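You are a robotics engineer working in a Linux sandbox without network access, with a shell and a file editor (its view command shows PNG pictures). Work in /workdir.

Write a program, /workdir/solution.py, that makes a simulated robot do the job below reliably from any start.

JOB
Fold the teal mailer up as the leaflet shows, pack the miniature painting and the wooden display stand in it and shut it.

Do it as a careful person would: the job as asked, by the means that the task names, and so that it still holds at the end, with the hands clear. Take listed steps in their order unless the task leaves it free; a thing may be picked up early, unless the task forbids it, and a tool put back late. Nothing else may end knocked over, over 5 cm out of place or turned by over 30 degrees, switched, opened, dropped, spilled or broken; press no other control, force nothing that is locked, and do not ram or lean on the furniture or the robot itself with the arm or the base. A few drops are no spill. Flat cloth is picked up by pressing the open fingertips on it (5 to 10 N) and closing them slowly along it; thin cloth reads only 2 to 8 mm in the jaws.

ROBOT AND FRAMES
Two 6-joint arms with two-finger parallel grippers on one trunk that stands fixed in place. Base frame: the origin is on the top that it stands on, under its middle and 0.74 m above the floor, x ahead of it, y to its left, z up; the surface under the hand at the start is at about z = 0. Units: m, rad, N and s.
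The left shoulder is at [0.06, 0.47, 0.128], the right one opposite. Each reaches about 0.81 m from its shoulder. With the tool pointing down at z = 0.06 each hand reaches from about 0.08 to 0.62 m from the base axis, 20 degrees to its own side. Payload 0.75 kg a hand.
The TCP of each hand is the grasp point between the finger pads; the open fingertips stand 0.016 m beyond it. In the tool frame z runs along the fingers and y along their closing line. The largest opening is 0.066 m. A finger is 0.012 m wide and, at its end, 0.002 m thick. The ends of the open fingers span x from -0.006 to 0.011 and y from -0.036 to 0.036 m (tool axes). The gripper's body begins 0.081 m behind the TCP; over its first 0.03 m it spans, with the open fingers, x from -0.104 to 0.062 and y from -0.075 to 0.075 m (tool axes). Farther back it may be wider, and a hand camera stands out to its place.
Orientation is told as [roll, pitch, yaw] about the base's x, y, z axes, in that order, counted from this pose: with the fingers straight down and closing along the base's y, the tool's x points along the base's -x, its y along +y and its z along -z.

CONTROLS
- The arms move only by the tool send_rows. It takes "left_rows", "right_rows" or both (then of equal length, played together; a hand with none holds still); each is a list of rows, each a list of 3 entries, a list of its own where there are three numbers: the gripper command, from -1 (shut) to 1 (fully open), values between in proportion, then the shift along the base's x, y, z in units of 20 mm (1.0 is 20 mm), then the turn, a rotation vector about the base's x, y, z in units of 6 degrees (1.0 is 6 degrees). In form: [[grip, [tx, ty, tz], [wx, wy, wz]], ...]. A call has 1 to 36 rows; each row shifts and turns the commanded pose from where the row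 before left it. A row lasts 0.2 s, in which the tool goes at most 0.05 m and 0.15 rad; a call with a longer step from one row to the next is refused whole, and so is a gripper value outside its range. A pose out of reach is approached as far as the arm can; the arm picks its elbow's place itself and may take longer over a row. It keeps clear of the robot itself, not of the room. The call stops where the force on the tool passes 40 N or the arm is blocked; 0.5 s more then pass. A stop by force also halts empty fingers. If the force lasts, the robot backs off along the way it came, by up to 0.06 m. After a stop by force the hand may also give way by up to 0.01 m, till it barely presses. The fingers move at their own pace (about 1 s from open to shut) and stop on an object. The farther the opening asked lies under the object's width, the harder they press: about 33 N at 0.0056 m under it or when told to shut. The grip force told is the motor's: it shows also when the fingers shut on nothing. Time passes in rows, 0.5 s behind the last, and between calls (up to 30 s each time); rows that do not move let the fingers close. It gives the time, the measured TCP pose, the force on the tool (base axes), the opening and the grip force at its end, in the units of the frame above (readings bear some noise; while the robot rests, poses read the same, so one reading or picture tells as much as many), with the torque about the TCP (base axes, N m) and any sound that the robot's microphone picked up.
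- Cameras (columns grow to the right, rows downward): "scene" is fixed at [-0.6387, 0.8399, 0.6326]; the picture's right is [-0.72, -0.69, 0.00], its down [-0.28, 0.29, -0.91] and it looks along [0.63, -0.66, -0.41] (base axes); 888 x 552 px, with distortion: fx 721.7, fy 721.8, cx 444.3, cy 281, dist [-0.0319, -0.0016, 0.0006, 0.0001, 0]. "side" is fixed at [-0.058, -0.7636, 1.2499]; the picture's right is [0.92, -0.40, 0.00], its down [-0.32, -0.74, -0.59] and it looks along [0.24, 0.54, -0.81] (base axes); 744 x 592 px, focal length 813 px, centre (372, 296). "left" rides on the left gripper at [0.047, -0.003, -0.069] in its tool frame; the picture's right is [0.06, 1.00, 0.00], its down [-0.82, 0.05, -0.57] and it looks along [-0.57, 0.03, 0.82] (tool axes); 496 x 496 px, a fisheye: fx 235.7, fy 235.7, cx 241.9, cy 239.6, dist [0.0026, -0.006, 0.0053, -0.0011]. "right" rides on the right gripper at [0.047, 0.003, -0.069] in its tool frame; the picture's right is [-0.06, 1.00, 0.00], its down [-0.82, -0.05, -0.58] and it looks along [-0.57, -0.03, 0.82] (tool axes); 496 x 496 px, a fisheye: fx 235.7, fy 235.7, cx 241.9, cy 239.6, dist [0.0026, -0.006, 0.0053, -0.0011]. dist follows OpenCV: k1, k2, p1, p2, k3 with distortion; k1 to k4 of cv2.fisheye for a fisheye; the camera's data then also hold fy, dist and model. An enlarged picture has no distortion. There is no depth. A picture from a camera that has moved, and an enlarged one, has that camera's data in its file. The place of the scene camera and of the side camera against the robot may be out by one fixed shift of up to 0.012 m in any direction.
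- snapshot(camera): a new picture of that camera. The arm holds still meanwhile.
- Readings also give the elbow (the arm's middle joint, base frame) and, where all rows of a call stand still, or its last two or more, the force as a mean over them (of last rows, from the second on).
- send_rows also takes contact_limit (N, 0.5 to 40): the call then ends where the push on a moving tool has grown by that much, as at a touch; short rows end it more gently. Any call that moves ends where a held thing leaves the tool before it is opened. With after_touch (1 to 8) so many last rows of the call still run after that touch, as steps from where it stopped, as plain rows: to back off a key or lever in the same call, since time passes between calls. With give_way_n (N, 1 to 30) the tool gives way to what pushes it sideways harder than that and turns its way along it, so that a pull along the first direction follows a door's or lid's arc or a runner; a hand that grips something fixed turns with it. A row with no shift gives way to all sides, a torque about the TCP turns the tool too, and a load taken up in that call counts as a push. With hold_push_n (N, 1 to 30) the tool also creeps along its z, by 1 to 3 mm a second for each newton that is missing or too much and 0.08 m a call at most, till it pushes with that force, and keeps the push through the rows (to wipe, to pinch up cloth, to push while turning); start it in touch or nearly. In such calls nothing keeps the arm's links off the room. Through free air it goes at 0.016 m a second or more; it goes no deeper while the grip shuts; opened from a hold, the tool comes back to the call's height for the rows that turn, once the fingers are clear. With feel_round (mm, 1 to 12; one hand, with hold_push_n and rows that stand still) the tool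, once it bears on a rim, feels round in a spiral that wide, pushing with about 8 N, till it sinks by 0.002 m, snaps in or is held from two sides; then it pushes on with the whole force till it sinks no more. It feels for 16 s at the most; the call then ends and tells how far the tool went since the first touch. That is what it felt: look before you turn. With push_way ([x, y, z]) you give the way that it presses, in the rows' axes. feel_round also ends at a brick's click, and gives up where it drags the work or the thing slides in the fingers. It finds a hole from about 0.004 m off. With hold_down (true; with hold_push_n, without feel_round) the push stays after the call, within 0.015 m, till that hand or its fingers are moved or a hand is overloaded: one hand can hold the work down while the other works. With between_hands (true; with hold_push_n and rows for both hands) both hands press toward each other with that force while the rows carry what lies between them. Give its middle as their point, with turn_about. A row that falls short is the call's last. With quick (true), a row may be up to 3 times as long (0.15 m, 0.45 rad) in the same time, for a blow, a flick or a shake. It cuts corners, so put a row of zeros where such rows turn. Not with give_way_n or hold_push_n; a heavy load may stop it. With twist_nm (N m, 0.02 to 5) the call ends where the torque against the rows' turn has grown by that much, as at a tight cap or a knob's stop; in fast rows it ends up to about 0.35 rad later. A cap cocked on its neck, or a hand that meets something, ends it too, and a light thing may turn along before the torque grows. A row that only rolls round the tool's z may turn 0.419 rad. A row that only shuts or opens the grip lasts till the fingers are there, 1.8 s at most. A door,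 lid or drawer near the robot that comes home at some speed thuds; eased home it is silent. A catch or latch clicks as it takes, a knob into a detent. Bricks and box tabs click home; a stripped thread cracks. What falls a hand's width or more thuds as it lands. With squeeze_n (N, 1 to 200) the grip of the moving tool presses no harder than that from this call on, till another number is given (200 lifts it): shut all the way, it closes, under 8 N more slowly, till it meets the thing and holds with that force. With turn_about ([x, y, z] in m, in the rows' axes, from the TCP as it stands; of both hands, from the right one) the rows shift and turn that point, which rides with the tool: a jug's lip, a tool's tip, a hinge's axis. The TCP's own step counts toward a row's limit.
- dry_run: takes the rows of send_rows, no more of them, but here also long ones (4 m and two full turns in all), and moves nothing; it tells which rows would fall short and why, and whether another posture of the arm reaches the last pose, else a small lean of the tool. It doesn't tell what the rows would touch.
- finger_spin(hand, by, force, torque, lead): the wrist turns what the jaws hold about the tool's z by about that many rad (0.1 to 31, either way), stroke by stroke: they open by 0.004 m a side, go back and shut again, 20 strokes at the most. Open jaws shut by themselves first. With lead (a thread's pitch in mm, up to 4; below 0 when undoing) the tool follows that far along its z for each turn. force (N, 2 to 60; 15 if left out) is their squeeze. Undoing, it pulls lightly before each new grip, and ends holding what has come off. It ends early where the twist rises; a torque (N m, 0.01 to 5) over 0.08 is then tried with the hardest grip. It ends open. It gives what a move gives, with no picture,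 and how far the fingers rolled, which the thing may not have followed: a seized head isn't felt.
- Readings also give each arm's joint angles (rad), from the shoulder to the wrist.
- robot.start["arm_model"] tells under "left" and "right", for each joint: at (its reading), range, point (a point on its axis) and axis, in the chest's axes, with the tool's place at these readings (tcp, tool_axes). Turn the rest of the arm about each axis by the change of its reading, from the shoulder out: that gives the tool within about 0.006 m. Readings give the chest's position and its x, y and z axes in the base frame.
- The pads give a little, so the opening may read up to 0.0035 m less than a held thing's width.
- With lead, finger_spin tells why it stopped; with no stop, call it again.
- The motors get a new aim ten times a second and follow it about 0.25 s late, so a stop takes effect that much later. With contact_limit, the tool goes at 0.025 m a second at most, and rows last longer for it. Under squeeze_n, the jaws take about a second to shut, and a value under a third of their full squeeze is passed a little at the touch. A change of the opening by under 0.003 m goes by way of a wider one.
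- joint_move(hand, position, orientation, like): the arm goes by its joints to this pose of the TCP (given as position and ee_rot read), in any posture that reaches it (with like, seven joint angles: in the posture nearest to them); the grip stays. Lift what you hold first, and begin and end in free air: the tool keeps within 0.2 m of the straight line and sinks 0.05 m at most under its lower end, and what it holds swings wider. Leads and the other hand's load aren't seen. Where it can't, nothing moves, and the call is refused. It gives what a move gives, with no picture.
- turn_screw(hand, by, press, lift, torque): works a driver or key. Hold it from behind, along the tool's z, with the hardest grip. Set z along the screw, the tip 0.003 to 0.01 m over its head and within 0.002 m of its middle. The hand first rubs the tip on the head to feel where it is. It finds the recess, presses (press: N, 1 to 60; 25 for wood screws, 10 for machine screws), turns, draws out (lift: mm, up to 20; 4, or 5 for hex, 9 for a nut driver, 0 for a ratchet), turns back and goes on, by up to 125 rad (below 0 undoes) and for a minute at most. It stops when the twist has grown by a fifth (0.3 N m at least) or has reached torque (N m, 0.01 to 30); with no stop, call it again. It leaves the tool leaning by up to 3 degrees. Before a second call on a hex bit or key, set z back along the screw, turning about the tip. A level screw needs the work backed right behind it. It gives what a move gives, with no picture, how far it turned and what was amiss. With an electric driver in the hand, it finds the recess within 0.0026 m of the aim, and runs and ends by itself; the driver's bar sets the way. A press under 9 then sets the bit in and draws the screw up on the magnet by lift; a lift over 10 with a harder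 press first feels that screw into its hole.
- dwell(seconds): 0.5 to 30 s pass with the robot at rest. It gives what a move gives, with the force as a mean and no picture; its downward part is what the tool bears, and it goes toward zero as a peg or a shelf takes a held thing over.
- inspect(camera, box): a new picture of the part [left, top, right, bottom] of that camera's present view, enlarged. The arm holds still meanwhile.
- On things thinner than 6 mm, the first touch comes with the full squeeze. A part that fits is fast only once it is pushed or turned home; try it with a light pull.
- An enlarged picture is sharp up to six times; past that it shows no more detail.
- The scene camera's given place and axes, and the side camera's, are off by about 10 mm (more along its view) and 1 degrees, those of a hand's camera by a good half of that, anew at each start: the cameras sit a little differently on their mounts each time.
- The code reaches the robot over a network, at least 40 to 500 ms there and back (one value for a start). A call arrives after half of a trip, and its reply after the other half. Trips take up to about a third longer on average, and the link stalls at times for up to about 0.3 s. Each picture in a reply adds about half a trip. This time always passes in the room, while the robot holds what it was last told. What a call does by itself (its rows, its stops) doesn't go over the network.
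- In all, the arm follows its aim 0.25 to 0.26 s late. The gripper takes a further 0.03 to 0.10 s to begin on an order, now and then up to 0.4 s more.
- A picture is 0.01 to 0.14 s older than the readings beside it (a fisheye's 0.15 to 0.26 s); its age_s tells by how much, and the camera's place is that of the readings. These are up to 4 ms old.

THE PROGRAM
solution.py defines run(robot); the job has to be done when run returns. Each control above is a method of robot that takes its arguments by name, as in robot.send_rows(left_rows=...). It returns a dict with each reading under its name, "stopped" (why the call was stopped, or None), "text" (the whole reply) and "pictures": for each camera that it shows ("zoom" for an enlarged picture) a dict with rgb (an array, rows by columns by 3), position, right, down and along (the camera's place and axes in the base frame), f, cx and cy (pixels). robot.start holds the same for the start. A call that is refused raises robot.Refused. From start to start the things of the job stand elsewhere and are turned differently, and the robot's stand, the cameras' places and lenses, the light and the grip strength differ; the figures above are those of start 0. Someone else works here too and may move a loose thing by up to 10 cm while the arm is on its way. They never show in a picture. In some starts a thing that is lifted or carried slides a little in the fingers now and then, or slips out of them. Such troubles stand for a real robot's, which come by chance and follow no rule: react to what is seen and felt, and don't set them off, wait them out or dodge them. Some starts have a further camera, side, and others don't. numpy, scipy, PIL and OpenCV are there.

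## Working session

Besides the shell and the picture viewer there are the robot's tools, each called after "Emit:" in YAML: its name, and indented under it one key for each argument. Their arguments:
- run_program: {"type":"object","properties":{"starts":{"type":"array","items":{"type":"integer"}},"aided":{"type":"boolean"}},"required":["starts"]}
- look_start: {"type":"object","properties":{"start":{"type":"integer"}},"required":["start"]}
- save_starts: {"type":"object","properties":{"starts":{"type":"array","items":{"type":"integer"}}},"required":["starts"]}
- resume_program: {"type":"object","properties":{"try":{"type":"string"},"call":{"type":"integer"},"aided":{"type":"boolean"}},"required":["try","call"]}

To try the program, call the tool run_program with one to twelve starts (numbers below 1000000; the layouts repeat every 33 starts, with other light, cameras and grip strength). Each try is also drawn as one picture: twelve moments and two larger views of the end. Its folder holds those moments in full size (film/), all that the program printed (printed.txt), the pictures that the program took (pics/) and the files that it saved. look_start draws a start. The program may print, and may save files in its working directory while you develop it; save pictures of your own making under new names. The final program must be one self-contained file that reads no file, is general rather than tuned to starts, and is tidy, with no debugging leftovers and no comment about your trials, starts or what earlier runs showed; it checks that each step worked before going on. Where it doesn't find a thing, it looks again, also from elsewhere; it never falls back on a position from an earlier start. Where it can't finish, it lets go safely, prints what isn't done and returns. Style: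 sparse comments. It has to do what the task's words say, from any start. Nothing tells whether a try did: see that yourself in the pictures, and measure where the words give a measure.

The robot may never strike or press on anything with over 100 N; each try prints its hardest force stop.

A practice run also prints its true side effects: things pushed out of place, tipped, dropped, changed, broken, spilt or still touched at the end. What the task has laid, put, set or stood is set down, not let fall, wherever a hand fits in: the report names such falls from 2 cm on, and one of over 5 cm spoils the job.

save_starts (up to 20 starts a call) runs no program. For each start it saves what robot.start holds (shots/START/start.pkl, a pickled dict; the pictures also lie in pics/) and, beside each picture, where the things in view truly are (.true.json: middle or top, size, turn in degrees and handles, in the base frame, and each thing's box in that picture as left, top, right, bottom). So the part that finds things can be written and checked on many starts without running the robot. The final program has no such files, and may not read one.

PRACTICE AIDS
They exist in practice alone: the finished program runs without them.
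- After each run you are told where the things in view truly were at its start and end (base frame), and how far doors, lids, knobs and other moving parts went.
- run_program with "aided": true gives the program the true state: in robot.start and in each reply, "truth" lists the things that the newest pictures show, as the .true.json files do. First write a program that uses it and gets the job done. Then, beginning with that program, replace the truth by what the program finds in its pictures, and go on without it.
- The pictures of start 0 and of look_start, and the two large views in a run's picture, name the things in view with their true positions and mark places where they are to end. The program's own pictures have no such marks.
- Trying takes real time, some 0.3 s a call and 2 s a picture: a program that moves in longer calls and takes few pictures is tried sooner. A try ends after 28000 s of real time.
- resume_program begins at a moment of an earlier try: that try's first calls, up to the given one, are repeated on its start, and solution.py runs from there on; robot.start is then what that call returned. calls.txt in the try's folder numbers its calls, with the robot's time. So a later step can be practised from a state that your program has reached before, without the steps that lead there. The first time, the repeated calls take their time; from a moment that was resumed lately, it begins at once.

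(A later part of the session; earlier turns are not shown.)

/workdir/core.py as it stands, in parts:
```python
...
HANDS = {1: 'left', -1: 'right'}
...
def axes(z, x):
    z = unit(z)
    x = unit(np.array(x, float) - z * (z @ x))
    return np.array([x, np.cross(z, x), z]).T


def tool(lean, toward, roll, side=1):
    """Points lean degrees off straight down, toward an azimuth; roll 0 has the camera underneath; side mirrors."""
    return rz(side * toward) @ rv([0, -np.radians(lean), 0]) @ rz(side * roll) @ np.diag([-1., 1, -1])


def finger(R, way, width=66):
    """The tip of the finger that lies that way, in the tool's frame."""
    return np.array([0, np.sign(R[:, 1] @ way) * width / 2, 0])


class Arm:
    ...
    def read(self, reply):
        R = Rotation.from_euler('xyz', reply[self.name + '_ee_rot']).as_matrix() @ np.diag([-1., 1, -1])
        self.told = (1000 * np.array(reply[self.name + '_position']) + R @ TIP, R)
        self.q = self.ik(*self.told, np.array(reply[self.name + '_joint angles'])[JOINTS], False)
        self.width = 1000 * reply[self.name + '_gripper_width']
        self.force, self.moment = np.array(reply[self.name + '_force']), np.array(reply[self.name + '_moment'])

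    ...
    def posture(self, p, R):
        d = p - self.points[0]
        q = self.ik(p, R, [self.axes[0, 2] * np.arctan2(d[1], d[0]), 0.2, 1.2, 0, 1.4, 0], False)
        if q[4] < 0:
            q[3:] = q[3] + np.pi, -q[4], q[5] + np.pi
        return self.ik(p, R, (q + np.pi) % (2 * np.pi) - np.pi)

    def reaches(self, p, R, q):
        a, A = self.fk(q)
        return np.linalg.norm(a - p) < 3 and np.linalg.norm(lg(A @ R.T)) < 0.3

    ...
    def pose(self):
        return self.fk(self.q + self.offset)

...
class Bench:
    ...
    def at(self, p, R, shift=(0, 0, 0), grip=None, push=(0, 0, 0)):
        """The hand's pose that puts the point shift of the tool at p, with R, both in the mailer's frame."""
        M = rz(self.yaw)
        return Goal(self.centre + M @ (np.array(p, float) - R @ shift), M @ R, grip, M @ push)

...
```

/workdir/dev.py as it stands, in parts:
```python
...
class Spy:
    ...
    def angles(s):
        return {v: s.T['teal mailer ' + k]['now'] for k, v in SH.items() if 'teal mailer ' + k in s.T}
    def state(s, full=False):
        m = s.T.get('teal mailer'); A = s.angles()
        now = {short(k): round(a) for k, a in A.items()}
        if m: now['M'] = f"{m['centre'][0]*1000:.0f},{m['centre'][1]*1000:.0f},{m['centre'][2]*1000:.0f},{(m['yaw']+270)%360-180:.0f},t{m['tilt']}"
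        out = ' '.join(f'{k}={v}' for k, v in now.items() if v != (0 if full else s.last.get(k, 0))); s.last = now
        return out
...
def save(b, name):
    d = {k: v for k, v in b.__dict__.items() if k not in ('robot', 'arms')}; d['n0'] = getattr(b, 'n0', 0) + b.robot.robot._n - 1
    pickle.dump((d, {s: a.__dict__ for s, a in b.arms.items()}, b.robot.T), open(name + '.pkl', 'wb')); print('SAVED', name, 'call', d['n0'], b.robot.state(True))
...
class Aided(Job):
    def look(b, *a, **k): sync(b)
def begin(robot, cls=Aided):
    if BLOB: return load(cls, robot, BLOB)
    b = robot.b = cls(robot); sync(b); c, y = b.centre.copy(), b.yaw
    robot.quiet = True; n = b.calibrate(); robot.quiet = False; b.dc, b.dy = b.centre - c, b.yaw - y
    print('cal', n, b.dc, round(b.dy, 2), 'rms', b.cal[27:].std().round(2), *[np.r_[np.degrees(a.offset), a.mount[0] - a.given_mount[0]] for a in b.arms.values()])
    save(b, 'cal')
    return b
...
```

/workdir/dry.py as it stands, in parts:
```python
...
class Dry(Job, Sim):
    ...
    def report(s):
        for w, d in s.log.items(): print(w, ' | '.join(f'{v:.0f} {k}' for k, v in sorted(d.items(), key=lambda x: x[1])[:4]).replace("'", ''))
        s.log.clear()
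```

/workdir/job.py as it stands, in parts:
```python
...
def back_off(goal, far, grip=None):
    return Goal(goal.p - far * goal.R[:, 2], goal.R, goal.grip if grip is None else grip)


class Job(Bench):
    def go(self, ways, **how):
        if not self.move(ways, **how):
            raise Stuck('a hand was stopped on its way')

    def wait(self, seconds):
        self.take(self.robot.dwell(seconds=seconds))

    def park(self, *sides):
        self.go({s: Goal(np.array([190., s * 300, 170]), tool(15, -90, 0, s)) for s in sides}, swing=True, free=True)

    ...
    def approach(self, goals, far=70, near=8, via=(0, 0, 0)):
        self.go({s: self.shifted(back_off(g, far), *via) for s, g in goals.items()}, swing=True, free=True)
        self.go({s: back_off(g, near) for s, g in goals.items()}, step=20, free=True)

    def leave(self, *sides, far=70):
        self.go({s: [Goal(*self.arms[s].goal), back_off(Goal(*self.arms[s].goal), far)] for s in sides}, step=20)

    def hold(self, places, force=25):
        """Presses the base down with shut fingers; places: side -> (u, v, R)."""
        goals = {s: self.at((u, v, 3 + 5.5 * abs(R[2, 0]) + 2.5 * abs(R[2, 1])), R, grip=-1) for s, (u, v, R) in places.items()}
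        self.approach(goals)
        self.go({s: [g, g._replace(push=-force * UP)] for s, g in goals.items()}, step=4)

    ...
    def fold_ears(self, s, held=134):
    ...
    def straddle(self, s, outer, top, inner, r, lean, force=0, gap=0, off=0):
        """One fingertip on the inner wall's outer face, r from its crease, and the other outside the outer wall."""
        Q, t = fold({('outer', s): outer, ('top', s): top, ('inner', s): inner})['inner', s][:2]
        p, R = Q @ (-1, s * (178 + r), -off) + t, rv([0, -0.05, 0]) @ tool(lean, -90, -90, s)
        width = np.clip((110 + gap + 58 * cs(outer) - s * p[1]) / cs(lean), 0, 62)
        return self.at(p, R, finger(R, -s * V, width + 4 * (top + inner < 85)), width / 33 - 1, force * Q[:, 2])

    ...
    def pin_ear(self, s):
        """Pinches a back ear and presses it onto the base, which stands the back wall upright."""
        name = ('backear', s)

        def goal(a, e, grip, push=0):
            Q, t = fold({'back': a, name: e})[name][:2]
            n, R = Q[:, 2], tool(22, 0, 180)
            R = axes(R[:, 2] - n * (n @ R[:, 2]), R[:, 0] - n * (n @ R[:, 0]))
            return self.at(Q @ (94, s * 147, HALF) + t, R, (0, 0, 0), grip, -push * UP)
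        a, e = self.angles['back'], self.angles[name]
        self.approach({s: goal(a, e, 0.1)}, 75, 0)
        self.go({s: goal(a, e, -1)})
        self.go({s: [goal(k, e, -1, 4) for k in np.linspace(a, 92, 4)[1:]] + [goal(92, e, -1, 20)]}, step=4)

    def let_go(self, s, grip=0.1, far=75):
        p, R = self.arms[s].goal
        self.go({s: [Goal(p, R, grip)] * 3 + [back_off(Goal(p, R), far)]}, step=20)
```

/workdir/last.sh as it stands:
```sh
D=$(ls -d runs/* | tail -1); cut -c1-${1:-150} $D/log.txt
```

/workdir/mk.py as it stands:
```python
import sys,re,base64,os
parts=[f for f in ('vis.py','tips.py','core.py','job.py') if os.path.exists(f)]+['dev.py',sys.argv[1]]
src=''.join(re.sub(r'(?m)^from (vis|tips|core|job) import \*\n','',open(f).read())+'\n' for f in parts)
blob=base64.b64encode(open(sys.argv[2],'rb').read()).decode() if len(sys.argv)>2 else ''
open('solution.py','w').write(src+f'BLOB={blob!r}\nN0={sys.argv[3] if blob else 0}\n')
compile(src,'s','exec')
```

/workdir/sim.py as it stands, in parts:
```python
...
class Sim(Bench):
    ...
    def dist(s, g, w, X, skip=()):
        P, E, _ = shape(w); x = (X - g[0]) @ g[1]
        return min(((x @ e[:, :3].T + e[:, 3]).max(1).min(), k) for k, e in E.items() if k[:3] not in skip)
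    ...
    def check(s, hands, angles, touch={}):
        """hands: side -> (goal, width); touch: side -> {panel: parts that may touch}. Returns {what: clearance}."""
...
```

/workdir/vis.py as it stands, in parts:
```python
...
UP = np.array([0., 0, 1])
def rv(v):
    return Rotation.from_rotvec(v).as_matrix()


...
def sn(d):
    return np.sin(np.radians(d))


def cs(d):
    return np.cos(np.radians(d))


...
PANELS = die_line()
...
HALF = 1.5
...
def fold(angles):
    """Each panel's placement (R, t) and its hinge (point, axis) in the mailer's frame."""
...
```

```bash
cd /workdir && cat sim.py dry.py d5.py
```

```text
from core import *
import pickle, itertools
from scipy.spatial import ConvexHull
np.set_printoptions(precision=1, suppress=True, linewidth=200)
START = pickle.load(open('shots/23/start.pkl', 'rb'))
class R0: start = START
def box(x, y, z): return np.array(list(itertools.product(x, y, z)), float)
def parts(w):
    P = {}
    for s in (1, -1):
        def ring(d): return [(x, s * y, 15.5 - d) for x in (-1.5 - d * .364, 9.5 + d * .25) for y in (w / 2 + d * .087, min(w / 2 + 2.5 + d * .445, w / 2 + 40))]
        P['tip%+d' % s] = np.array(ring(0) + ring(22)); P['fin%+d' % s] = np.array(ring(22) + ring(84) + ring(96))
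    P['rail'] = box((-41, 29), (-76, 76), (-81, -104)); P['fish'] = box((29, 64), (-20, 20), (-70, -100))
    P['dummy'] = box((-65, -120), (-23, 23), (-90, -138)); P['brk'] = box((-30, -70), (-15, 15), (-104, -130))
    P['wrist'] = box((-33, 33), (-35, 35), (-104, -215))
    return {k: v - TIP for k, v in P.items()}
_c = {}
def shape(w):
    w = round(w / 3) * 3
    if w not in _c:
        P = parts(w); pts = []
        for v in P.values():
            pts += [a + (b - a) * s for a, b in itertools.combinations(v, 2) for s in np.linspace(0, 1, 2 + int(np.linalg.norm(a - b) / 14))]
        _c[w] = (P, {k: ConvexHull(v).equations for k, v in P.items()}, np.unique(np.round(np.array(pts) / 4) * 4, axis=0))
    return _c[w]
GRID = {}
for n, P in PANELS.items():
    o = np.array(P[3], float); g = np.array([(x, y) for x in np.arange(o[:, 0].min(), o[:, 0].max(), 9) for y in np.arange(o[:, 1].min() + .1, o[:, 1].max(), 9)])
    e = np.concatenate([np.linspace(a, b, 2 + int(np.linalg.norm(a - b) / 4)) for a, b in zip(o, np.roll(o, -1, 0))])
    g = np.r_[g[inside(o, g)], e]; GRID[n] = np.c_[g, np.full(len(g), 1.5)]
POLE = np.array([(50 * cs(a), 50 * sn(a), z) for a in range(0, 360, 20) for z in range(0, 90, 12)] + [(48 - .36 * z + 25 * cs(a), 25 * sn(a), z) for a in range(0, 360, 30) for z in range(85, 500, 12)])
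LEAF = np.array([(425 + .4 * z, y, z) for y in range(-500, -60, 15) for z in range(0, 270, 15)])
class Sim(Bench):
    def __init__(s, x=240, y=0, yaw=0):
        Bench.__init__(s, R0); s.centre, s.yaw = np.array([x, y, 0.]), yaw
    def dist(s, g, w, X, skip=()):
        P, E, _ = shape(w); x = (X - g[0]) @ g[1]
        return min(((x @ e[:, :3].T + e[:, 3]).max(1).min(), k) for k, e in E.items() if k[:3] not in skip)
    def cloud(s, side, g, w):
        a = s.arms[side]; pv = getattr(s, 'prev', None)
        q = a.ik(g[0], g[1], pv[side], False) if pv and side in pv else a.posture(g[0], g[1]); P = a.links(q)[2]
        if pv is not None: pv[side] = q
        arm = np.r_[np.linspace(P[1], P[2], 12), np.linspace(P[2], P[4], 14)]
        m = min((q - a.range[:, 0]).min(), (a.range[:, 1] - q).min(), q[2] - .3, q[4] - .05) if np.linalg.norm(a.fk(q)[0] - g[0]) < 1 else -1
        return shape(w)[2] @ g[1].T + g[0], arm, m, q
    def check(s, hands, angles, touch={}):
        """hands: side -> (goal, width); touch: side -> {panel: parts that may touch}. Returns {what: clearance}."""
        placed = fold(angles); M = rz(s.yaw); out = {}
        X = {n: (GRID[n] @ placed[n][0].T + placed[n][1]) @ M.T + s.centre for n in PANELS}
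        C = {side: s.cloud(side, g, w) for side, (g, w) in hands.items()}
        for side, (g, w) in hands.items():
            h = HANDS[side][0].upper(); pts, arm, m, q = C[side]; out[h + ' joint'] = (m - .05) * 70
            z, k = min(((v @ g[1].T + g[0])[:, 2].min(), k) for k, v in shape(w)[0].items() if k[:3] != 'tip'); out[f'{h} {k} table'] = z + (8 if k[:3] == 'fin' else -3)
            for nm, O in (('pole', POLE), ('leaf', LEAF)):
                d, k = s.dist(g, w, O); out[f'{h} {k} {nm}'] = d - 5
                out[f'{h} arm {nm}'] = np.linalg.norm(arm[:, None] - O[::3], axis=2).min() - 35
            for n in PANELS:
                if X[n][:, 2].max() < 5: continue
                d, k = s.dist(g, w, X[n], touch.get(side, {}).get(n, ())); out[f'{h} {k} {n}'] = d - 1.5
                out[f'{h} arm {n}'] = np.linalg.norm(arm[12:, None] - X[n][::5], axis=2).min() - 32
            if -side in hands:
                d, k = s.dist(g, w, C[-side][0]); out[f'{h} {k} other'] = d - 8
                d, k = s.dist(g, w, C[-side][1]); out[f'{h} {k} otherarm'] = d - 40
        return out
    def worst(s, frames):
        out = {}; s.prev = {}
        for i, f in enumerate(frames):
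            for k, v in s.check(*f).items():
                if v < out.get(k, (1e9,))[0]: out[k] = (v, i)
        return sorted((round(v), k, i) for k, (v, i) in out.items())
def show(W, n=7): print(' | '.join(f'{v} {k}@{i}' for v, k, i in W[:n]).replace("'", ''))
def search(make, x0, sig, sims, n=150, cap=18, seed=0):
    rg = np.random.default_rng(seed); x0, sig = np.array(x0, float), np.array(sig, float)
    def score(x):
        W = sorted(sum((s.worst(make(s, *x)) for s in sims), []))
        return -sum(max(0, cap - w[0]) ** 2 for w in W) - 3 * (((x - x0) / np.maximum(sig, 1e-9)) ** 2).sum(), W
    best = (*score(x0), x0)
    for i in range(n):
        x = best[2] + sig * rg.normal(size=len(x0)) * (rg.random(len(x0)) < 0.4) * (1 - 0.75 * i / n)
        sc = score(x)
        if sc[0] > best[0]: best = (*sc, x)
    print(best[2].round(), round(best[0])); show(best[1]); return best[2]
def on(name, angles, u, v, off=0):
    Q, t = fold(angles)[name][:2]; return Q @ (u, v, -off) + t
from sim import *
from job import *
import sys
class Dry(Job, Sim):
    log = {}; stage = ''; every = 2
    def look(s, *a, **k): pass
    def settle(s, *a, **k): return True
    def move(s, ways, step=35, swing=False, **k):
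        plans = {h: s.arms[h].plan(w if isinstance(w, list) else [w], step, swing) for h, w in ways.items()}
        n = max(map(len, plans.values())); s.rows = getattr(s, 'rows', 0) + n + 3
        f = sys._getframe(1)
        while f.f_code.co_name in ('go', 'park', 'approach', 'leave', 'hold'): f = f.f_back
        where = f'{f.f_code.co_name}:{f.f_lineno}'
        for i in range(n):
            for h, p in plans.items():
                a = s.arms[h]; a.aim, a.grip, a.push = p[min(i, len(p) - 1)]; a.q = a.aim; a.width = max(0, 33 * (a.grip + 1))
            if (n - 1 - i) % s.every == 0 and s.checking:
                for key, v in s.check({h: (a.goal, a.width) for h, a in s.arms.items()}, s.angles).items():
                    if not swing and key[2:5] in ('tip', 'fin') and 'table' not in key and 'other' not in key: continue
                    if v < s.log.get(where, {}).get(key, 12): s.log.setdefault(where, {})[key] = v
        return True
    def report(s):
        for w, d in s.log.items(): print(w, ' | '.join(f'{v:.0f} {k}' for k, v in sorted(d.items(), key=lambda x: x[1])[:4]).replace("'", ''))
        s.log.clear()
from dry import *
def Pf(s,u0,z0,bl,pu,pl,pt,pr):
    A={'back':86,'front':85,('wing',1):95,('outer',1):90,('top',1):60,('inner',1):120,('inner',-1):21}
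    for q in (1,-1): A['frontear',q]=A['backear',q]=90 if q>0 else 78
    L=s.at((u0,105,min(z0,45)),rv([0,-np.radians(bl),0])@tool(0,-90,-90))
    R=s.at((pu,103,72),tool(pl,pt,pr))
    T={k:('tip','fin') for k in (('outer',1),('top',1),('inner',1),('frontear',1),('backear',1))}
    return [({1:(L,10),-1:(R,0)},A,{1:T,-1:{k:('tip',) for k in T}})]
S=[Dry(243,0,0)]
for r in (0,90,-90,180):
  search(Pf,[-5,35,0,-50,58,70,r],[6,8,5,6,6,15,20],S,200)
```

```bash
cd /workdir && cat > t21.py <<'EOF'
def lift_side(b, s):
    arm = b.arms[s]; dz = 0
    def goal(a, lean, push=0, out=0, down=0):
        way, R = np.array([0, s * cs(a), sn(a)]), tool(lean, -90, -90, s)
        return b.at((0, s * 108.3, 0.5 + dz) + (131.7 + out) * way, R, finger(R, -s * V, 4), -1, -push * way - down * UP)
    b.hold({-s: (0, -40 * s, tool(14, 90, 90, s))}, 22)
    b.approach({s: goal(0, 10, 0, 8)}, 50, 5)
    b.go({s: [goal(0, 10, 0, 8), goal(0, 10, 0, 8, 6)]}, step=3)
    dz = (arm.pose[0] - arm.goal[0])[2]
    b.go({s: [goal(0, 10, 0, 8, 1), goal(0, 10, 0, 0, 1), goal(0, 10, 7, 0, 1)]}, step=3)
    for a, lean in ((4, 10), (8, 12), (14, 18), (22, 26), (30, 34), (38, 42)):
        b.go({s: goal(a, lean, 7)}, step=5)
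    for a, lean, out in ((42, 48, -8), (48, 48, -14), (60, 45, -14), (75, 35, -14), (92, 30, -14)):
        b.go({s: goal(a, lean, 0, out)}, step=7)
    b.wait(5)
    b.go({s: [goal(70, 40, 0, -14), goal(45, 48, 0, -14), goal(35, 48, 0, -10), goal(35, 48, 0, 30)]}, step=14)
    b.leave(-s); b.park(1, -1)
def main(robot):
    b = begin(robot); b.look(); print(robot.state(True)); robot.quiet = True
    b.fold_ears(1); b.look(); print(robot.state()); b.fold_ears(-1); b.look(); save(b, 'ears'); robot.quiet = False
    lift_side(b, 1); b.look(); save(b, 'raised')
EOF
python3 mk.py t21.py runs/043_start23/front.pkl 109
```

```text
(no output)
```

Emit:
resume_program:
  try: "043_start23"
  call: 109
  aided: true

```text
start 23: the program ran to its end; ended at 420 s after 67 calls; force stops 0; side effects: none; picture: runs/053_start23/film.png
truly, at the start (base frame, m): teal mailer middle [0.217, 0.042, 0.002], turned -84.0 degrees; miniature painting middle [0.35, 0.441, 0.008], turned 47.0 degrees; teal mailer inside top [0.221, 0.042, 0.003], turned -84.0 degrees; wooden display stand middle [0.066, -0.298, 0.008], turned -8.0 degrees; teal mailer right back ear middle [0.326, -0.083, 0.002], turned to 0.0 degrees (shut 90.0, open 0.0); teal mailer right lid wing middle [0.423, -0.059, 0.002], turned to 0.0 degrees (shut 90.0, open 0.0); teal mailer right outer wall middle [0.23, -0.098, 0.002], turned to 0.0 degrees (shut 90.0, open 0.0); teal mailer right wall top middle [0.233, -0.132, 0.002], turned to 0.0 degrees (shut 90.0, open 0.0); teal mailer back wall middle [0.314, 0.051, 0.002], turned to -0.0 degrees (shut 90.0, open 0.0); teal mailer right inner wall middle [0.237, -0.166, 0.002], turned to 0.0 degrees (shut 90.0, open 0.0); orange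 colour block middle [0.338, -0.24, 0.008], turned -7.0 degrees; teal mailer lid middle [0.41, 0.06, 0.002], turned to -0.0 degrees (shut 90.0, open 0.0); teal mailer right front ear middle [0.133, -0.102, 0.002], turned to -0.0 degrees (shut 90.0, open 0.0); teal mailer left back ear middle [0.3, 0.185, 0.002], turned to 0.0 degrees (shut 90.0, open 0.0); teal mailer tuck flap middle [0.503, 0.069, 0.002], turned to -0.0 degrees (shut 90.0, open 0.0); teal mailer left outer wall middle [0.203, 0.181, 0.002], turned to 0.0 degrees (shut 90.0, open 0.0)
truly, at the end (base frame, m): teal mailer middle [0.242, 0.008, 0.002], turned -87.0 degrees; miniature painting middle [0.35, 0.441, 0.008], turned 47.0 degrees; teal mailer inside top [0.246, 0.008, 0.003], turned -87.0 degrees; wooden display stand middle [0.066, -0.298, 0.008], turned -8.0 degrees; teal mailer left inner wall middle [0.229, 0.216, 0.002], turned to 0.5 degrees (shut 90.0, open 0.0); teal mailer right inner wall middle [0.255, -0.201, 0.002], turned to -0.0 degrees (shut 90.0, open 0.0); teal mailer left wall top middle [0.231, 0.182, 0.002], turned to 0.3 degrees (shut 90.0, open 0.0); teal mailer left front ear middle [0.193, 0.117, 0.036], turned to 76.4 degrees (shut 90.0, open 0.0); teal mailer left lid wing middle [0.349, 0.133, 0.122], turned to 21.2 degrees (shut 90.0, open 0.0); teal mailer right wall top middle [0.253, -0.167, 0.002], turned to -0.0 degrees (shut 90.0, open 0.0); teal mailer left outer wall middle [0.233, 0.147, 0.002], turned to 0.0 degrees (shut 90.0, open 0.0); orange colour block middle [0.344, -0.251, 0.008], turned 14.0 degrees; teal mailer left back ear middle [0.288, 0.122, 0.042], turned to 77.9 degrees (shut 90.0, open 0.0); teal mailer right front ear middle [0.207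, -0.105, 0.036], turned to 78.6 degrees (shut 90.0, open 0.0); teal mailer right outer wall middle [0.251, -0.132, 0.002], turned to 0.0 degrees (shut 90.0, open 0.0); teal mailer right back ear middle [0.302, -0.1, 0.042], turned to 78.5 degrees (shut 90.0, open 0.0)
truly, parts that move: teal mailer right back ear turns from 90 (shut) to 0 (open) degrees: 0 at the start, 0 to 140.1 on the way, 78.5 at the end; teal mailer right lid wing turns from 90 (shut) to 0 (open) degrees: 0 at the start, 0 to 0 on the way, 0 at the end; teal mailer right outer wall turns from 90 (shut) to 0 (open) degrees: 0 at the start, 0 to 0 on the way, 0 at the end; teal mailer right wall top turns from 90 (shut) to 0 (open) degrees: 0 at the start, 0 to 0 on the way, -0 at the end; teal mailer back wall turns from 90 (shut) to 0 (open) degrees: -0 at the start, -0 to 72 on the way, 64.1 at the end; teal mailer right inner wall turns from 90 (shut) to 0 (open) degrees: 0 at the start, 0 to 0 on the way, -0 at the end; teal mailer lid turns from 90 (shut) to 0 (open) degrees: -0 at the start, -0 to 0.7 on the way, 0.4 at the end; teal mailer right front ear turns from 90 (shut) to 0 (open) degrees: -0 at the start, -73.8 to 138.4 on the way, 78.6 at the end
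```

```bash
cd /workdir && sh last.sh 200
```

```text
F=92 B=71 Lid=1 lfe=-37 lw=21 rfe=-37 M=241,6,2,4,t0
F=83 B=65 lfe=76 lbe=78 M=241,7,2,4,t0
SAVED ears call 154 F=82 B=64 lfe=76 lbe=78 lw=21 rfe=79 rbe=78 M=242,6,2,4,t0
46 R[1 -57 71] e[1 0 -1] F[-3 -4 -1] w0  
47 R[0 -43 12] e[0 -1 0] F[1 1 2] w0  
48 R[-2 -43 3] e[-2 -3 -1] F[-2 -7 31] w0 M=242,7,2,3,t0 
49 L[-1 259 49] e[-1 0 0] F[1 0 2] w0  
50 L[0 252 5] e[0 1 0] F[1 0 2] w0  
51 L[-1 251 1] e[-1 1 1] F[-3 6 21] w0  
52 L[0 242 1] e[0 0 0] F[-1 10 2] w0  
53 L[0 242 9] e[0 0 -1] F[2 7 -4] w0 lo=2 lt=2 li=1 
54 L[-1 239 19] e[-1 -2 0] F[1 -2 -1] w0 lo=0 lt=0 li=0 
55 L[-1 232 34] e[-1 -6 2] F[2 -3 0] w0  
56 L[-2 228 51] e[-2 -4 1] F[3 -3 0] w0  
57 L[-3 221 65] e[-3 -3 -1] F[3 -3 -1] w0  
58 L[-3 212 79] e[-3 -2 -1] F[3 -2 0] w0 M=242,8,2,3,t0 
59 L[0 202 81] e[0 1 -1] F[0 1 2] w0  
60 L[0 188 86] e[0 0 -1] F[-1 3 0] w0  
61 L[0 169 101] e[0 0 0] F[-3 2 0] w0  
62 L[0 139 113] e[0 -1 0] F[-1 3 -1] w0  
63 L[0 105 117] e[0 -1 -1] F[-2 3 -1] w0  
65 L[0 241 91] e[0 -1 -2] F[2 -3 -1] w0 M=242,8,2,4,t0 
66 R[0 -56 70] e[0 1 -1] F[1 0 -3] w0 M=242,8,2,3,t0 
67 L[-33 295 169] e[0 -1 -1] F[1 0 -2] w0 R[-72 -302 171] e[1 1 1] F[2 2 1] w0  
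SAVED raised call 176 F=82 B=64 lfe=76 lbe=78 lw=21 rfe=79 rbe=78 M=242,8,2,3,t0
```

```bash
cd /workdir && cat > t22.py <<'EOF'
def lift_side(b, s):
    a = b.angles['front']
    def wall(grip, up=0, push=0):
        Q, t = fold({'front': a})['front'][:2]
        n, R = Q[:, 2], tool(14, 90, 0, s)
        R = axes(R[:, 2] - n * (n @ R[:, 2]), R[:, 0] - n * (n @ R[:, 0]))
        return b.at(Q @ (-112, -35 * s, HALF) + t + up * UP, R, (0, 0, 0), grip, -push * UP)
    def goal(a, r, lean, z=0):
        R = tool(lean, -90, -90, s)
        return b.at((-35, s * (108.3 + r * cs(a)), r * sn(a) + z), R, finger(R, s * V, 40), 40 / 33 - 1)
    b.approach({-s: wall(0), s: goal(0, 150, 50, 5)}, 50, 0)
    b.go({-s: wall(-1)})
    b.go({-s: wall(-1, 28)}, step=10)
    b.go({s: goal(0, 120, 50, 5)}, step=10)
    b.go({-s: [wall(-1), wall(-1, 0, 18)]}, step=8)
    for k, lean in ((15, 50), (30, 48), (45, 45), (60, 40), (75, 35), (92, 30)):
        b.go({s: goal(k, 116, lean)}, step=7)
    b.wait(5)
    b.go({s: [goal(70, 116, 40), goal(45, 116, 48), goal(33, 116, 48), goal(28, 160, 48)]}, step=14)
    b.let_go(-s); b.park(1, -1)
def roll(b, s):
    g = lambda *a, **k: b.straddle(s, *a, **k)
    b.approach({s: g(38, 0, 0, 50, 50, 0, 60, 18)}, 10, 0, (0, 20 * s, 0))
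    for way in ([g(42, 0, 0, 52, 50, 1, 60), g(60, 5, 5, 52, 35, 2, 60), g(78, 8, 8, 52, 22, 2, 60)], [g(88, 15, 14, 50, 20, 3, 60)],
                [g(90, 40, 14, 48, 20, 3, 10)], [g(90, 65, 14, 44, 16, 3)], [g(90, 90, 15, 40, 10, 3)], [g(90, 95, 35, 36, 4, 4)], [g(90, 95, 55, 36, 0, 4)], [g(90, 92, 72, 40, 0, 4)]):
        b.go({s: way}, step=5)
    save(b, 'rolled')
    last = b.at((-1, s * 105, 25), rv([0, -0.05, 0]) @ tool(0, -90, -90, s), grip=-1, push=-2 * UP)
    b.go({s: [last] * 4}); say(b)
    b.said = b.robot.dwell(seconds=2)['text']; say(b)
    b.go({s: [last._replace(grip=-0.1)] * 4})
def main(robot):
    b = begin(robot); b.look(); print(robot.state(True))
    lift_side(b, 1); b.look(); save(b, 'raised')
    b.pin_ear(-1); b.look(); save(b, 'pinned'); roll(b, 1)
EOF
cat >> dev.py <<'EOF'
def say(b):
    x = [l for l in b.said.split('\n') if not re.match(r'(left|right|chest|time)', l)]
    if x: print('  SAID', x)
EOF
sed -i 's/np.linspace(a, 92, 4)\[1:\]\] + \[goal(92, e, -1, 20)\]/np.linspace(a, 89, 4)[1:]] + [goal(89, e, -1, 20)]/' job.py
python3 mk.py t22.py runs/053_start23/ears.pkl 154
```

```text
(no output)
```

Emit:
resume_program:
  try: "053_start23"
  call: 154
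  aided: true

```text
start 23: the program ran to its end; ended at 383 s after 1 calls; force stops 0; side effects: none; picture: runs/054_start23/film.png
truly, at the start (base frame, m): teal mailer middle [0.217, 0.042, 0.002], turned -84.0 degrees; miniature painting middle [0.35, 0.441, 0.008], turned 47.0 degrees; teal mailer inside top [0.221, 0.042, 0.003], turned -84.0 degrees; wooden display stand middle [0.066, -0.298, 0.008], turned -8.0 degrees; teal mailer right back ear middle [0.326, -0.083, 0.002], turned to 0.0 degrees (shut 90.0, open 0.0); teal mailer right lid wing middle [0.423, -0.059, 0.002], turned to 0.0 degrees (shut 90.0, open 0.0); teal mailer right outer wall middle [0.23, -0.098, 0.002], turned to 0.0 degrees (shut 90.0, open 0.0); teal mailer right wall top middle [0.233, -0.132, 0.002], turned to 0.0 degrees (shut 90.0, open 0.0); teal mailer back wall middle [0.314, 0.051, 0.002], turned to -0.0 degrees (shut 90.0, open 0.0); teal mailer right inner wall middle [0.237, -0.166, 0.002], turned to 0.0 degrees (shut 90.0, open 0.0); orange colour block middle [0.338, -0.24, 0.008], turned -7.0 degrees; teal mailer lid middle [0.41, 0.06, 0.002], turned to -0.0 degrees (shut 90.0, open 0.0); teal mailer right front ear middle [0.133, -0.102, 0.002], turned to -0.0 degrees (shut 90.0, open 0.0); teal mailer left back ear middle [0.3, 0.185, 0.002], turned to 0.0 degrees (shut 90.0, open 0.0); teal mailer tuck flap middle [0.503, 0.069, 0.002], turned to -0.0 degrees (shut 90.0, open 0.0); teal mailer left outer wall middle [0.203, 0.181, 0.002], turned to 0.0 degrees (shut 90.0, open 0.0)
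truly, at the end (base frame, m): teal mailer middle [0.241, 0.007, 0.002], turned -86.0 degrees; miniature painting middle [0.35, 0.441, 0.008], turned 47.0 degrees; teal mailer inside top [0.245, 0.007, 0.003], turned -86.0 degrees; wooden display stand middle [0.066, -0.298, 0.008], turned -8.0 degrees; teal mailer front wall middle [0.171, 0.002, 0.033], turned to 81.9 degrees (shut 90.0, open 0.0); teal mailer right front ear middle [0.207, -0.106, 0.036], turned to 78.7 degrees (shut 90.0, open 0.0); teal mailer left inner wall middle [0.229, 0.216, 0.002], turned to -0.0 degrees (shut 90.0, open 0.0); teal mailer left wall top middle [0.231, 0.181, 0.002], turned to 0.0 degrees (shut 90.0, open 0.0); teal mailer right back ear middle [0.302, -0.101, 0.042], turned to 78.7 degrees (shut 90.0, open 0.0); teal mailer right outer wall middle [0.25, -0.133, 0.002], turned to 0.0 degrees (shut 90.0, open 0.0); teal mailer left outer wall middle [0.233, 0.147, 0.002], turned to 0.0 degrees (shut 90.0, open 0.0); teal mailer left front ear middle [0.193, 0.116, 0.036], turned to 77.0 degrees (shut 90.0, open 0.0); teal mailer back wall middle [0.322, 0.012, 0.03], turned to 63.8 degrees (shut 90.0, open 0.0); teal mailer right wall top middle [0.252, -0.168, 0.002], turned to -0.0 degrees (shut 90.0, open 0.0); teal mailer left back ear middle [0.288, 0.121, 0.042], turned to 78.2 degrees (shut 90.0, open 0.0); teal mailer lid middle [0.364, 0.014, 0.117], turned to 0.5 degrees (shut 90.0, open 0.0)
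truly, parts that move: teal mailer right back ear turns from 90 (shut) to 0 (open) degrees: 0 at the start, 0 to 139.5 on the way, 78.7 at the end; teal mailer right lid wing turns from 90 (shut) to 0 (open) degrees: 0 at the start, 0 to 0 on the way, 0 at the end; teal mailer right outer wall turns from 90 (shut) to 0 (open) degrees: 0 at the start, 0 to 0 on the way, 0 at the end; teal mailer right wall top turns from 90 (shut) to 0 (open) degrees: 0 at the start, 0 to 0 on the way, -0 at the end; teal mailer back wall turns from 90 (shut) to 0 (open) degrees: -0 at the start, -0 to 72.2 on the way, 63.8 at the end; teal mailer right inner wall turns from 90 (shut) to 0 (open) degrees: 0 at the start, 0 to 0 on the way, -0 at the end; teal mailer lid turns from 90 (shut) to 0 (open) degrees: -0 at the start, -0 to 0.7 on the way, 0.5 at the end; teal mailer right front ear turns from 90 (shut) to 0 (open) degrees: -0 at the start, -37.3 to 138.1 on the way, 78.7 at the end
```

```bash
cd /workdir && sh last.sh 200
```

```text
F=82 B=64 lfe=77 lbe=78 lw=21 rfe=79 rbe=79 M=241,7,2,4,t0
1 L[-48 273 75] e[-9 -6 14] F[1 0 2] w31 R[-80 -47 94] e[0 1 -1] F[0 -1 0] w33   left hand out of reach, approached as far as the arm can: row 31 (row 31: the arm would meet the robot's body; short by
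    ~~~~~~~~~~^^^^^^^^^^^^^^^^^^^^^^^^^^^^^^^^^^^^^^^^^^^^^^
  File "solution.py", line 570, in approach
    self.go({s: self.shifted(back_off(g, far), *via) for s, g in goals.items()}, swing=True, free=True)
    ~~~~~~~^^^^^^^^^^^^^^^^^^^^^^^^^^^^^^^^^^^^^^^^^^^^^^^^^^^^^^^^^^^^^^^^^^^^^^^^^^^^^^^^^^^^^^^^^^^^
  File "solution.py", line 558, in go
    raise Stuck('a hand was stopped on its way')
<run_path>.Stuck: a hand was stopped on its way
```

```bash
cd /workdir && python3 - <<'EOF'
import re
s=open('sim.py').read()
s=s.replace("LEAF = np","SHOULDER = np.array([(60 + 55 * cs(a), q * 470 + 55 * sn(a), z) for q in (1, -1) for a in range(0, 360, 20) for z in range(0, 200, 14)])\nLEAF = np",1)
s=s.replace("            for n in PANELS:\n                if X[n]","            d, k = s.dist(g, w, SHOULDER); out[f'{h} {k} shoulder'] = d - 5\n            for n in PANELS:\n                if X[n]",1)
open('sim.py','w').write(s)
s=open('t22.py').read()
s=s.replace("R = tool(lean, -90, -90, s)\n        return b.at((-35","R = tool(lean, -112 + max(a, 0) / 4.2, -90, s)\n        return b.at((-30")
s=s.replace("b.approach({-s: wall(0), s: goal(0, 150, 50, 5)}, 50, 0)","b.go({-s: back_off(wall(0), 50), s: goal(0, 148, 46, 50)}, swing=True, free=True)\n    b.go({-s: wall(0), s: goal(0, 148, 46, 5)}, step=20, free=True)")
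s=s.replace("goal(0, 120, 50, 5)","goal(0, 119, 46, 5)").replace("((15, 50), (30, 48)","((15, 46), (30, 46)")
open('t22.py','w').write(s)
EOF
cat > d6.py <<'EOF'
from dry import *
exec(open('t22.py').read())
def save(*a): pass
def say(*a): pass
class RB:
    def dwell(s, **k): return {'text': ''}
b = Dry(241, 7, 4); b.robot = RB(); b.checking = False; b.park(1, -1); b.checking = True
b.angles = {'front': 82, 'back': 64, ('wing', 1): 21, **{(n, s): 78 for n in ('frontear', 'backear') for s in HANDS}}
print(b.check({1: (b.at((-48, 273, 75), tool(50, -90, -90)), 31)}, b.angles)['L wrist shoulder'])
lift_side(b, 1); b.report(); b.angles['outer', 1] = 42; b.pin_ear(-1); b.angles['back'] = 89; roll(b, 1); b.report()
EOF
python3 d6.py
```

```text
3.3958229892077867Traceback (most recent call last):
  File "/workdir/d6.py", line 10, in <module>
    lift_side(b, 1); b.report(); b.angles['outer', 1] = 42; b.pin_ear(-1); b.angles['back'] = 89; roll(b, 1); b.report()
    ~~~~~~~~~^^^^^^
  File "<string>", line 18, in lift_side
  File "/workdir/job.py", line 13, in go
    if not self.move(ways, **how):
           ~~~~~~~~~^^^^^^^^^^^^^
  File "/workdir/dry.py", line 9, in move
    plans = {h: s.arms[h].plan(w if isinstance(w, list) else [w], step, swing) for h, w in ways.items()}
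                ~~~~~~~~~~~~~~^^^^^^^^^^^^^^^^^^^^^^^^^^^^^^^^^^^^^^^^^^^^^^^^
  File "/workdir/core.py", line 137, in plan
    raise Stuck(f'the {self.name} hand does not reach {p1.round()}')
core.Stuck: the left hand does not reach [205.  92. 126.]
```

```bash
cd /workdir && cat > d7.py <<'EOF'
from dry import *
b = Dry(241, 7, 4); a = b.arms[1]
print(np.degrees(a.range).round().T)
for v, z in ((227,5),(200,60),(166,100),(138,112),(104,116)):
  for lean in (20, 30, 46):
    for tw in (-112, -90):
        R = tool(lean, tw, -90); g = b.at((-30, v, z), R, finger(R, V, 40)); q = a.posture(g.p, g.R)
        print(v, z, lean, tw, np.degrees(q).round(), a.reaches(g.p, g.R, q))
EOF
python3 d7.py
```

```text
[[-175. -104.    2. -175. -105. -175.]
 [ 175.   70.  178.  175.  126.  175.]]
227 5 20 -112 [  51.   -5.  142.   29.   36. -170.] True
227 5 20 -90 [  55.   -8.  145.   22.   27. -139.] True
227 5 30 -112 [ 44.  -6. 146.  50.  36. 166.] True
227 5 30 -90 [  50.  -10.  151.   51.   22. -171.] True
227 5 46 -112 [ 31.  -1. 151.  73.  47. 131.] True
227 5 46 -90 [ 39.  -8. 160. 101.  32. 130.] True
200 60 20 -112 [  55.   -9.  133.   22.   47. -157.] True
200 60 20 -90 [  59.  -12.  135.   14.   40. -127.] True
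200 60 30 -112 [  49.  -12.  137.   35.   44. -171.] True
200 60 30 -90 [  54.  -16.  142.   30.   31. -145.] True
200 60 46 -112 [ 36. -10. 145.  64.  50. 153.] True
200 60 46 -90 [ 45. -19. 153.  75.  29. 166.] True
166 100 20 -112 [  58.   -8.  123.   19.   54. -149.] True
166 100 20 -90 [  62.  -10.  125.   11.   48. -120.] True
166 100 30 -112 [  52.  -11.  128.   33.   50. -164.] True
166 100 30 -90 [  58.  -15.  132.   22.   38. -132.] True
166 100 46 -112 [ 42. -12. 137.  58.  50. 167.] True
166 100 46 -90 [  52.  -20.  144.   59.   28. -171.] True
138 112 20 -112 [  61.   -5.  116.   18.   56. -146.] True
138 112 20 -90 [  64.   -6.  118.   10.   50. -117.] True
138 112 30 -112 [  55.   -8.  122.   31.   50. -160.] True
138 112 30 -90 [  61.  -11.  126.   19.   39. -127.] True
138 112 46 -112 [ 46.  -9. 132.  58.  49. 171.] True
138 112 46 -90 [  56.  -17.  138.   54.   27. -163.] True
104 116 20 -112 [  63.    1.  109.   17.   57. -143.] True
104 116 20 -90 [  66.   -1.  111.    9.   51. -114.] True
104 116 30 -112 [  59.   -3.  116.   30.   50. -155.] True
104 116 30 -90 [  64.   -6.  120.   17.   39. -123.] True
104 116 46 -112 [ 50.  -5. 127.  61.  47. 171.] True
104 116 46 -90 [  60.  -11.  132.   50.   25. -157.] True
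```

```bash
cd /workdir && python3 - <<'EOF'
s=open('t22.py').read()
s=s.replace("R = tool(lean, -112 + max(a, 0) / 4.2, -90, s)","R = tool(46, -110, -100 - a / 6, s)")
open('t22.py','w').write(s)
EOF
python3 d6.py
```

```text
3.3958229892077867
lift_side:11 10 L dummy shoulder
lift_side:12 10 L dummy shoulder
lift_side:13 10 L dummy shoulder
lift_side:14 10 L dummy shoulderTraceback (most recent call last):
  File "/workdir/d6.py", line 10, in <module>
    lift_side(b, 1); b.report(); b.angles['outer', 1] = 42; b.pin_ear(-1); b.angles['back'] = 89; roll(b, 1); b.report()
                                                                                                  ~~~~^^^^^^
  File "<string>", line 27, in roll
  File "/workdir/job.py", line 13, in go
    if not self.move(ways, **how):
           ~~~~~~~~~^^^^^^^^^^^^^
  File "/workdir/dry.py", line 9, in move
    plans = {h: s.arms[h].plan(w if isinstance(w, list) else [w], step, swing) for h, w in ways.items()}
                ~~~~~~~~~~~~~~^^^^^^^^^^^^^^^^^^^^^^^^^^^^^^^^^^^^^^^^^^^^^^^^
  File "/workdir/core.py", line 137, in plan
    raise Stuck(f'the {self.name} hand does not reach {p1.round()}')
core.Stuck: the left hand does not reach [230. 157. 109.]
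```

```bash
cd /workdir && python3 - <<'EOF'
s=open('t22.py').read()
s=s.replace("g(38, 0, 0, 50, 50, 0, 60, 18)","g(38, 0, 0, 50, 32, 0, 60, 22)").replace("g(42, 0, 0, 52, 50, 1, 60), g(60, 5, 5, 52, 35, 2, 60)","g(42, 0, 0, 52, 32, 1, 60, 5), g(60, 5, 5, 52, 28, 2, 60, 2)")
open('t22.py','w').write(s)
EOF
python3 d6.py && python3 mk.py t22.py runs/053_start23/ears.pkl 154
```

```text
3.3958229892077867
lift_side:11 10 L dummy shoulder
lift_side:12 10 L dummy shoulder
lift_side:13 10 L dummy shoulder
lift_side:14 10 L dummy shoulder
roll:24 -1 R tip+1 (backear, -1) | 3 L joint | 5 R fin+1 (frontear, -1) | 11 R fish (wing, -1)
roll:27 -4 L fish (wing, 1) | 10 L joint | 11 R fish (wing, -1) | 12 L fish lid
roll:30 2 L fish (wing, 1) | 11 R fish (wing, -1) | 12 L fish lid
roll:32 2 L fish (wing, 1) | 11 R fish (wing, -1) | 12 L fish lid
```

Emit:
resume_program:
  try: "053_start23"
  call: 154
  aided: true

```text
start 23: the program ran to its end; ended at 385 s after 2 calls; force stops 0; side effects: none; picture: runs/055_start23/film.png
truly, at the start (base frame, m): teal mailer middle [0.217, 0.042, 0.002], turned -84.0 degrees; miniature painting middle [0.35, 0.441, 0.008], turned 47.0 degrees; teal mailer inside top [0.221, 0.042, 0.003], turned -84.0 degrees; wooden display stand middle [0.066, -0.298, 0.008], turned -8.0 degrees; teal mailer right back ear middle [0.326, -0.083, 0.002], turned to 0.0 degrees (shut 90.0, open 0.0); teal mailer right lid wing middle [0.423, -0.059, 0.002], turned to 0.0 degrees (shut 90.0, open 0.0); teal mailer right outer wall middle [0.23, -0.098, 0.002], turned to 0.0 degrees (shut 90.0, open 0.0); teal mailer right wall top middle [0.233, -0.132, 0.002], turned to 0.0 degrees (shut 90.0, open 0.0); teal mailer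 back wall middle [0.314, 0.051, 0.002], turned to -0.0 degrees (shut 90.0, open 0.0); teal mailer right inner wall middle [0.237, -0.166, 0.002], turned to 0.0 degrees (shut 90.0, open 0.0); orange colour block middle [0.338, -0.24, 0.008], turned -7.0 degrees; teal mailer lid middle [0.41, 0.06, 0.002], turned to -0.0 degrees (shut 90.0, open 0.0); teal mailer right front ear middle [0.133, -0.102, 0.002], turned to -0.0 degrees (shut 90.0, open 0.0); teal mailer left back ear middle [0.3, 0.185, 0.002], turned to 0.0 degrees (shut 90.0, open 0.0); teal mailer tuck flap middle [0.503, 0.069, 0.002], turned to -0.0 degrees (shut 90.0, open 0.0); teal mailer left outer wall middle [0.203, 0.181, 0.002], turned to 0.0 degrees (shut 90.0, open 0.0)
truly, at the end (base frame, m): teal mailer middle [0.241, 0.007, 0.002], turned -86.0 degrees; miniature painting middle [0.35, 0.441, 0.008], turned 47.0 degrees; teal mailer inside top [0.245, 0.007, 0.003], turned -86.0 degrees; wooden display stand middle [0.066, -0.298, 0.008], turned -8.0 degrees; teal mailer front wall middle [0.171, 0.002, 0.033], turned to 81.9 degrees (shut 90.0, open 0.0); teal mailer left inner wall middle [0.229, 0.216, 0.002], turned to -0.0 degrees (shut 90.0, open 0.0); teal mailer right front ear middle [0.207, -0.106, 0.036], turned to 78.7 degrees (shut 90.0, open 0.0); teal mailer left wall top middle [0.231, 0.181, 0.002], turned to 0.0 degrees (shut 90.0, open 0.0); teal mailer left outer wall middle [0.233, 0.147, 0.002], turned to 0.0 degrees (shut 90.0, open 0.0); teal mailer right outer wall middle [0.25, -0.133, 0.002], turned to 0.0 degrees (shut 90.0, open 0.0); teal mailer left front ear middle [0.193, 0.116, 0.036], turned to 77.0 degrees (shut 90.0, open 0.0); teal mailer right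 back ear middle [0.302, -0.101, 0.042], turned to 78.7 degrees (shut 90.0, open 0.0); teal mailer back wall middle [0.322, 0.012, 0.03], turned to 63.8 degrees (shut 90.0, open 0.0); teal mailer right wall top middle [0.252, -0.168, 0.002], turned to -0.0 degrees (shut 90.0, open 0.0); teal mailer left back ear middle [0.288, 0.121, 0.042], turned to 78.2 degrees (shut 90.0, open 0.0); teal mailer right inner wall middle [0.254, -0.202, 0.002], turned to -0.0 degrees (shut 90.0, open 0.0)
truly, parts that move: teal mailer right back ear turns from 90 (shut) to 0 (open) degrees: 0 at the start, 0 to 78.7 on the way, 78.7 at the end; teal mailer right lid wing turns from 90 (shut) to 0 (open) degrees: 0 at the start, 0 to 0 on the way, 0 at the end; teal mailer right outer wall turns from 90 (shut) to 0 (open) degrees: 0 at the start, 0 to 0 on the way, 0 at the end; teal mailer right wall top turns from 90 (shut) to 0 (open) degrees: 0 at the start, 0 to 0 on the way, -0 at the end; teal mailer back wall turns from 90 (shut) to 0 (open) degrees: -0 at the start, -0 to 63.8 on the way, 63.8 at the end; teal mailer right inner wall turns from 90 (shut) to 0 (open) degrees: 0 at the start, 0 to 0 on the way, -0 at the end; teal mailer lid turns from 90 (shut) to 0 (open) degrees: -0 at the start, -0 to 0.5 on the way, 0.5 at the end; teal mailer right front ear turns from 90 (shut) to 0 (open) degrees: -0 at the start, -0 to 78.7 on the way, 78.7 at the end
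```

```bash
cd /workdir && sh last.sh 200
```

```text
F=82 B=64 lfe=77 lbe=78 lw=21 rfe=79 rbe=79 M=241,7,2,4,t0
1 L[-38 246 63] e[0 1 -1] F[0 0 1] w40 R[-80 -46 94] e[0 1 -1] F[0 -1 0] w33  
2 L[-37 246 36] e[1 1 16] F[1 1 3] w40 R[-72 -37 47] e[1 -2 1] F[1 1 1] w33   left hand out of reach, approached as far as the arm can: row 3 (row 3: the arm would meet the robot's body; short by 0.01
    ~~~~~~~~~^^^^^^
  File "solution.py", line 812, in lift_side
    b.go({-s: wall(0), s: goal(0, 148, 46, 5)}, step=20, free=True)
    ~~~~^^^^^^^^^^^^^^^^^^^^^^^^^^^^^^^^^^^^^^^^^^^^^^^^^^^^^^^^^^^
  File "solution.py", line 558, in go
    raise Stuck('a hand was stopped on its way')
<run_path>.Stuck: a hand was stopped on its way
```

```bash
cd /workdir && python3 - <<'EOF'
s=open('t22.py').read()
s=s.replace("R = tool(46, -110, -100 - a / 6, s)","R = tool(46, -90 + a / 9, 90, s)").replace("b.at((-30, s *","b.at((-25, s *")
open('t22.py','w').write(s)
s=open('sim.py').read()
s=s.replace("(60 + 55 * cs(a), q * 470 + 55 * sn(a), z)","(60 + 72 * cs(a), q * 470 + 72 * sn(a), z)")
open('sim.py','w').write(s)
EOF
python3 d6.py && python3 mk.py t22.py runs/053_start23/ears.pkl 154
```

```text
-7.513427196769143
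roll:24 -1 R tip+1 (backear, -1) | 3 L joint | 5 R fin+1 (frontear, -1) | 11 R fish (wing, -1)
roll:27 -4 L fish (wing, 1) | 10 L joint | 11 R fish (wing, -1) | 12 L fish lid
roll:30 2 L fish (wing, 1) | 11 R fish (wing, -1) | 12 L fish lid
roll:32 2 L fish (wing, 1) | 11 R fish (wing, -1) | 12 L fish lid
```

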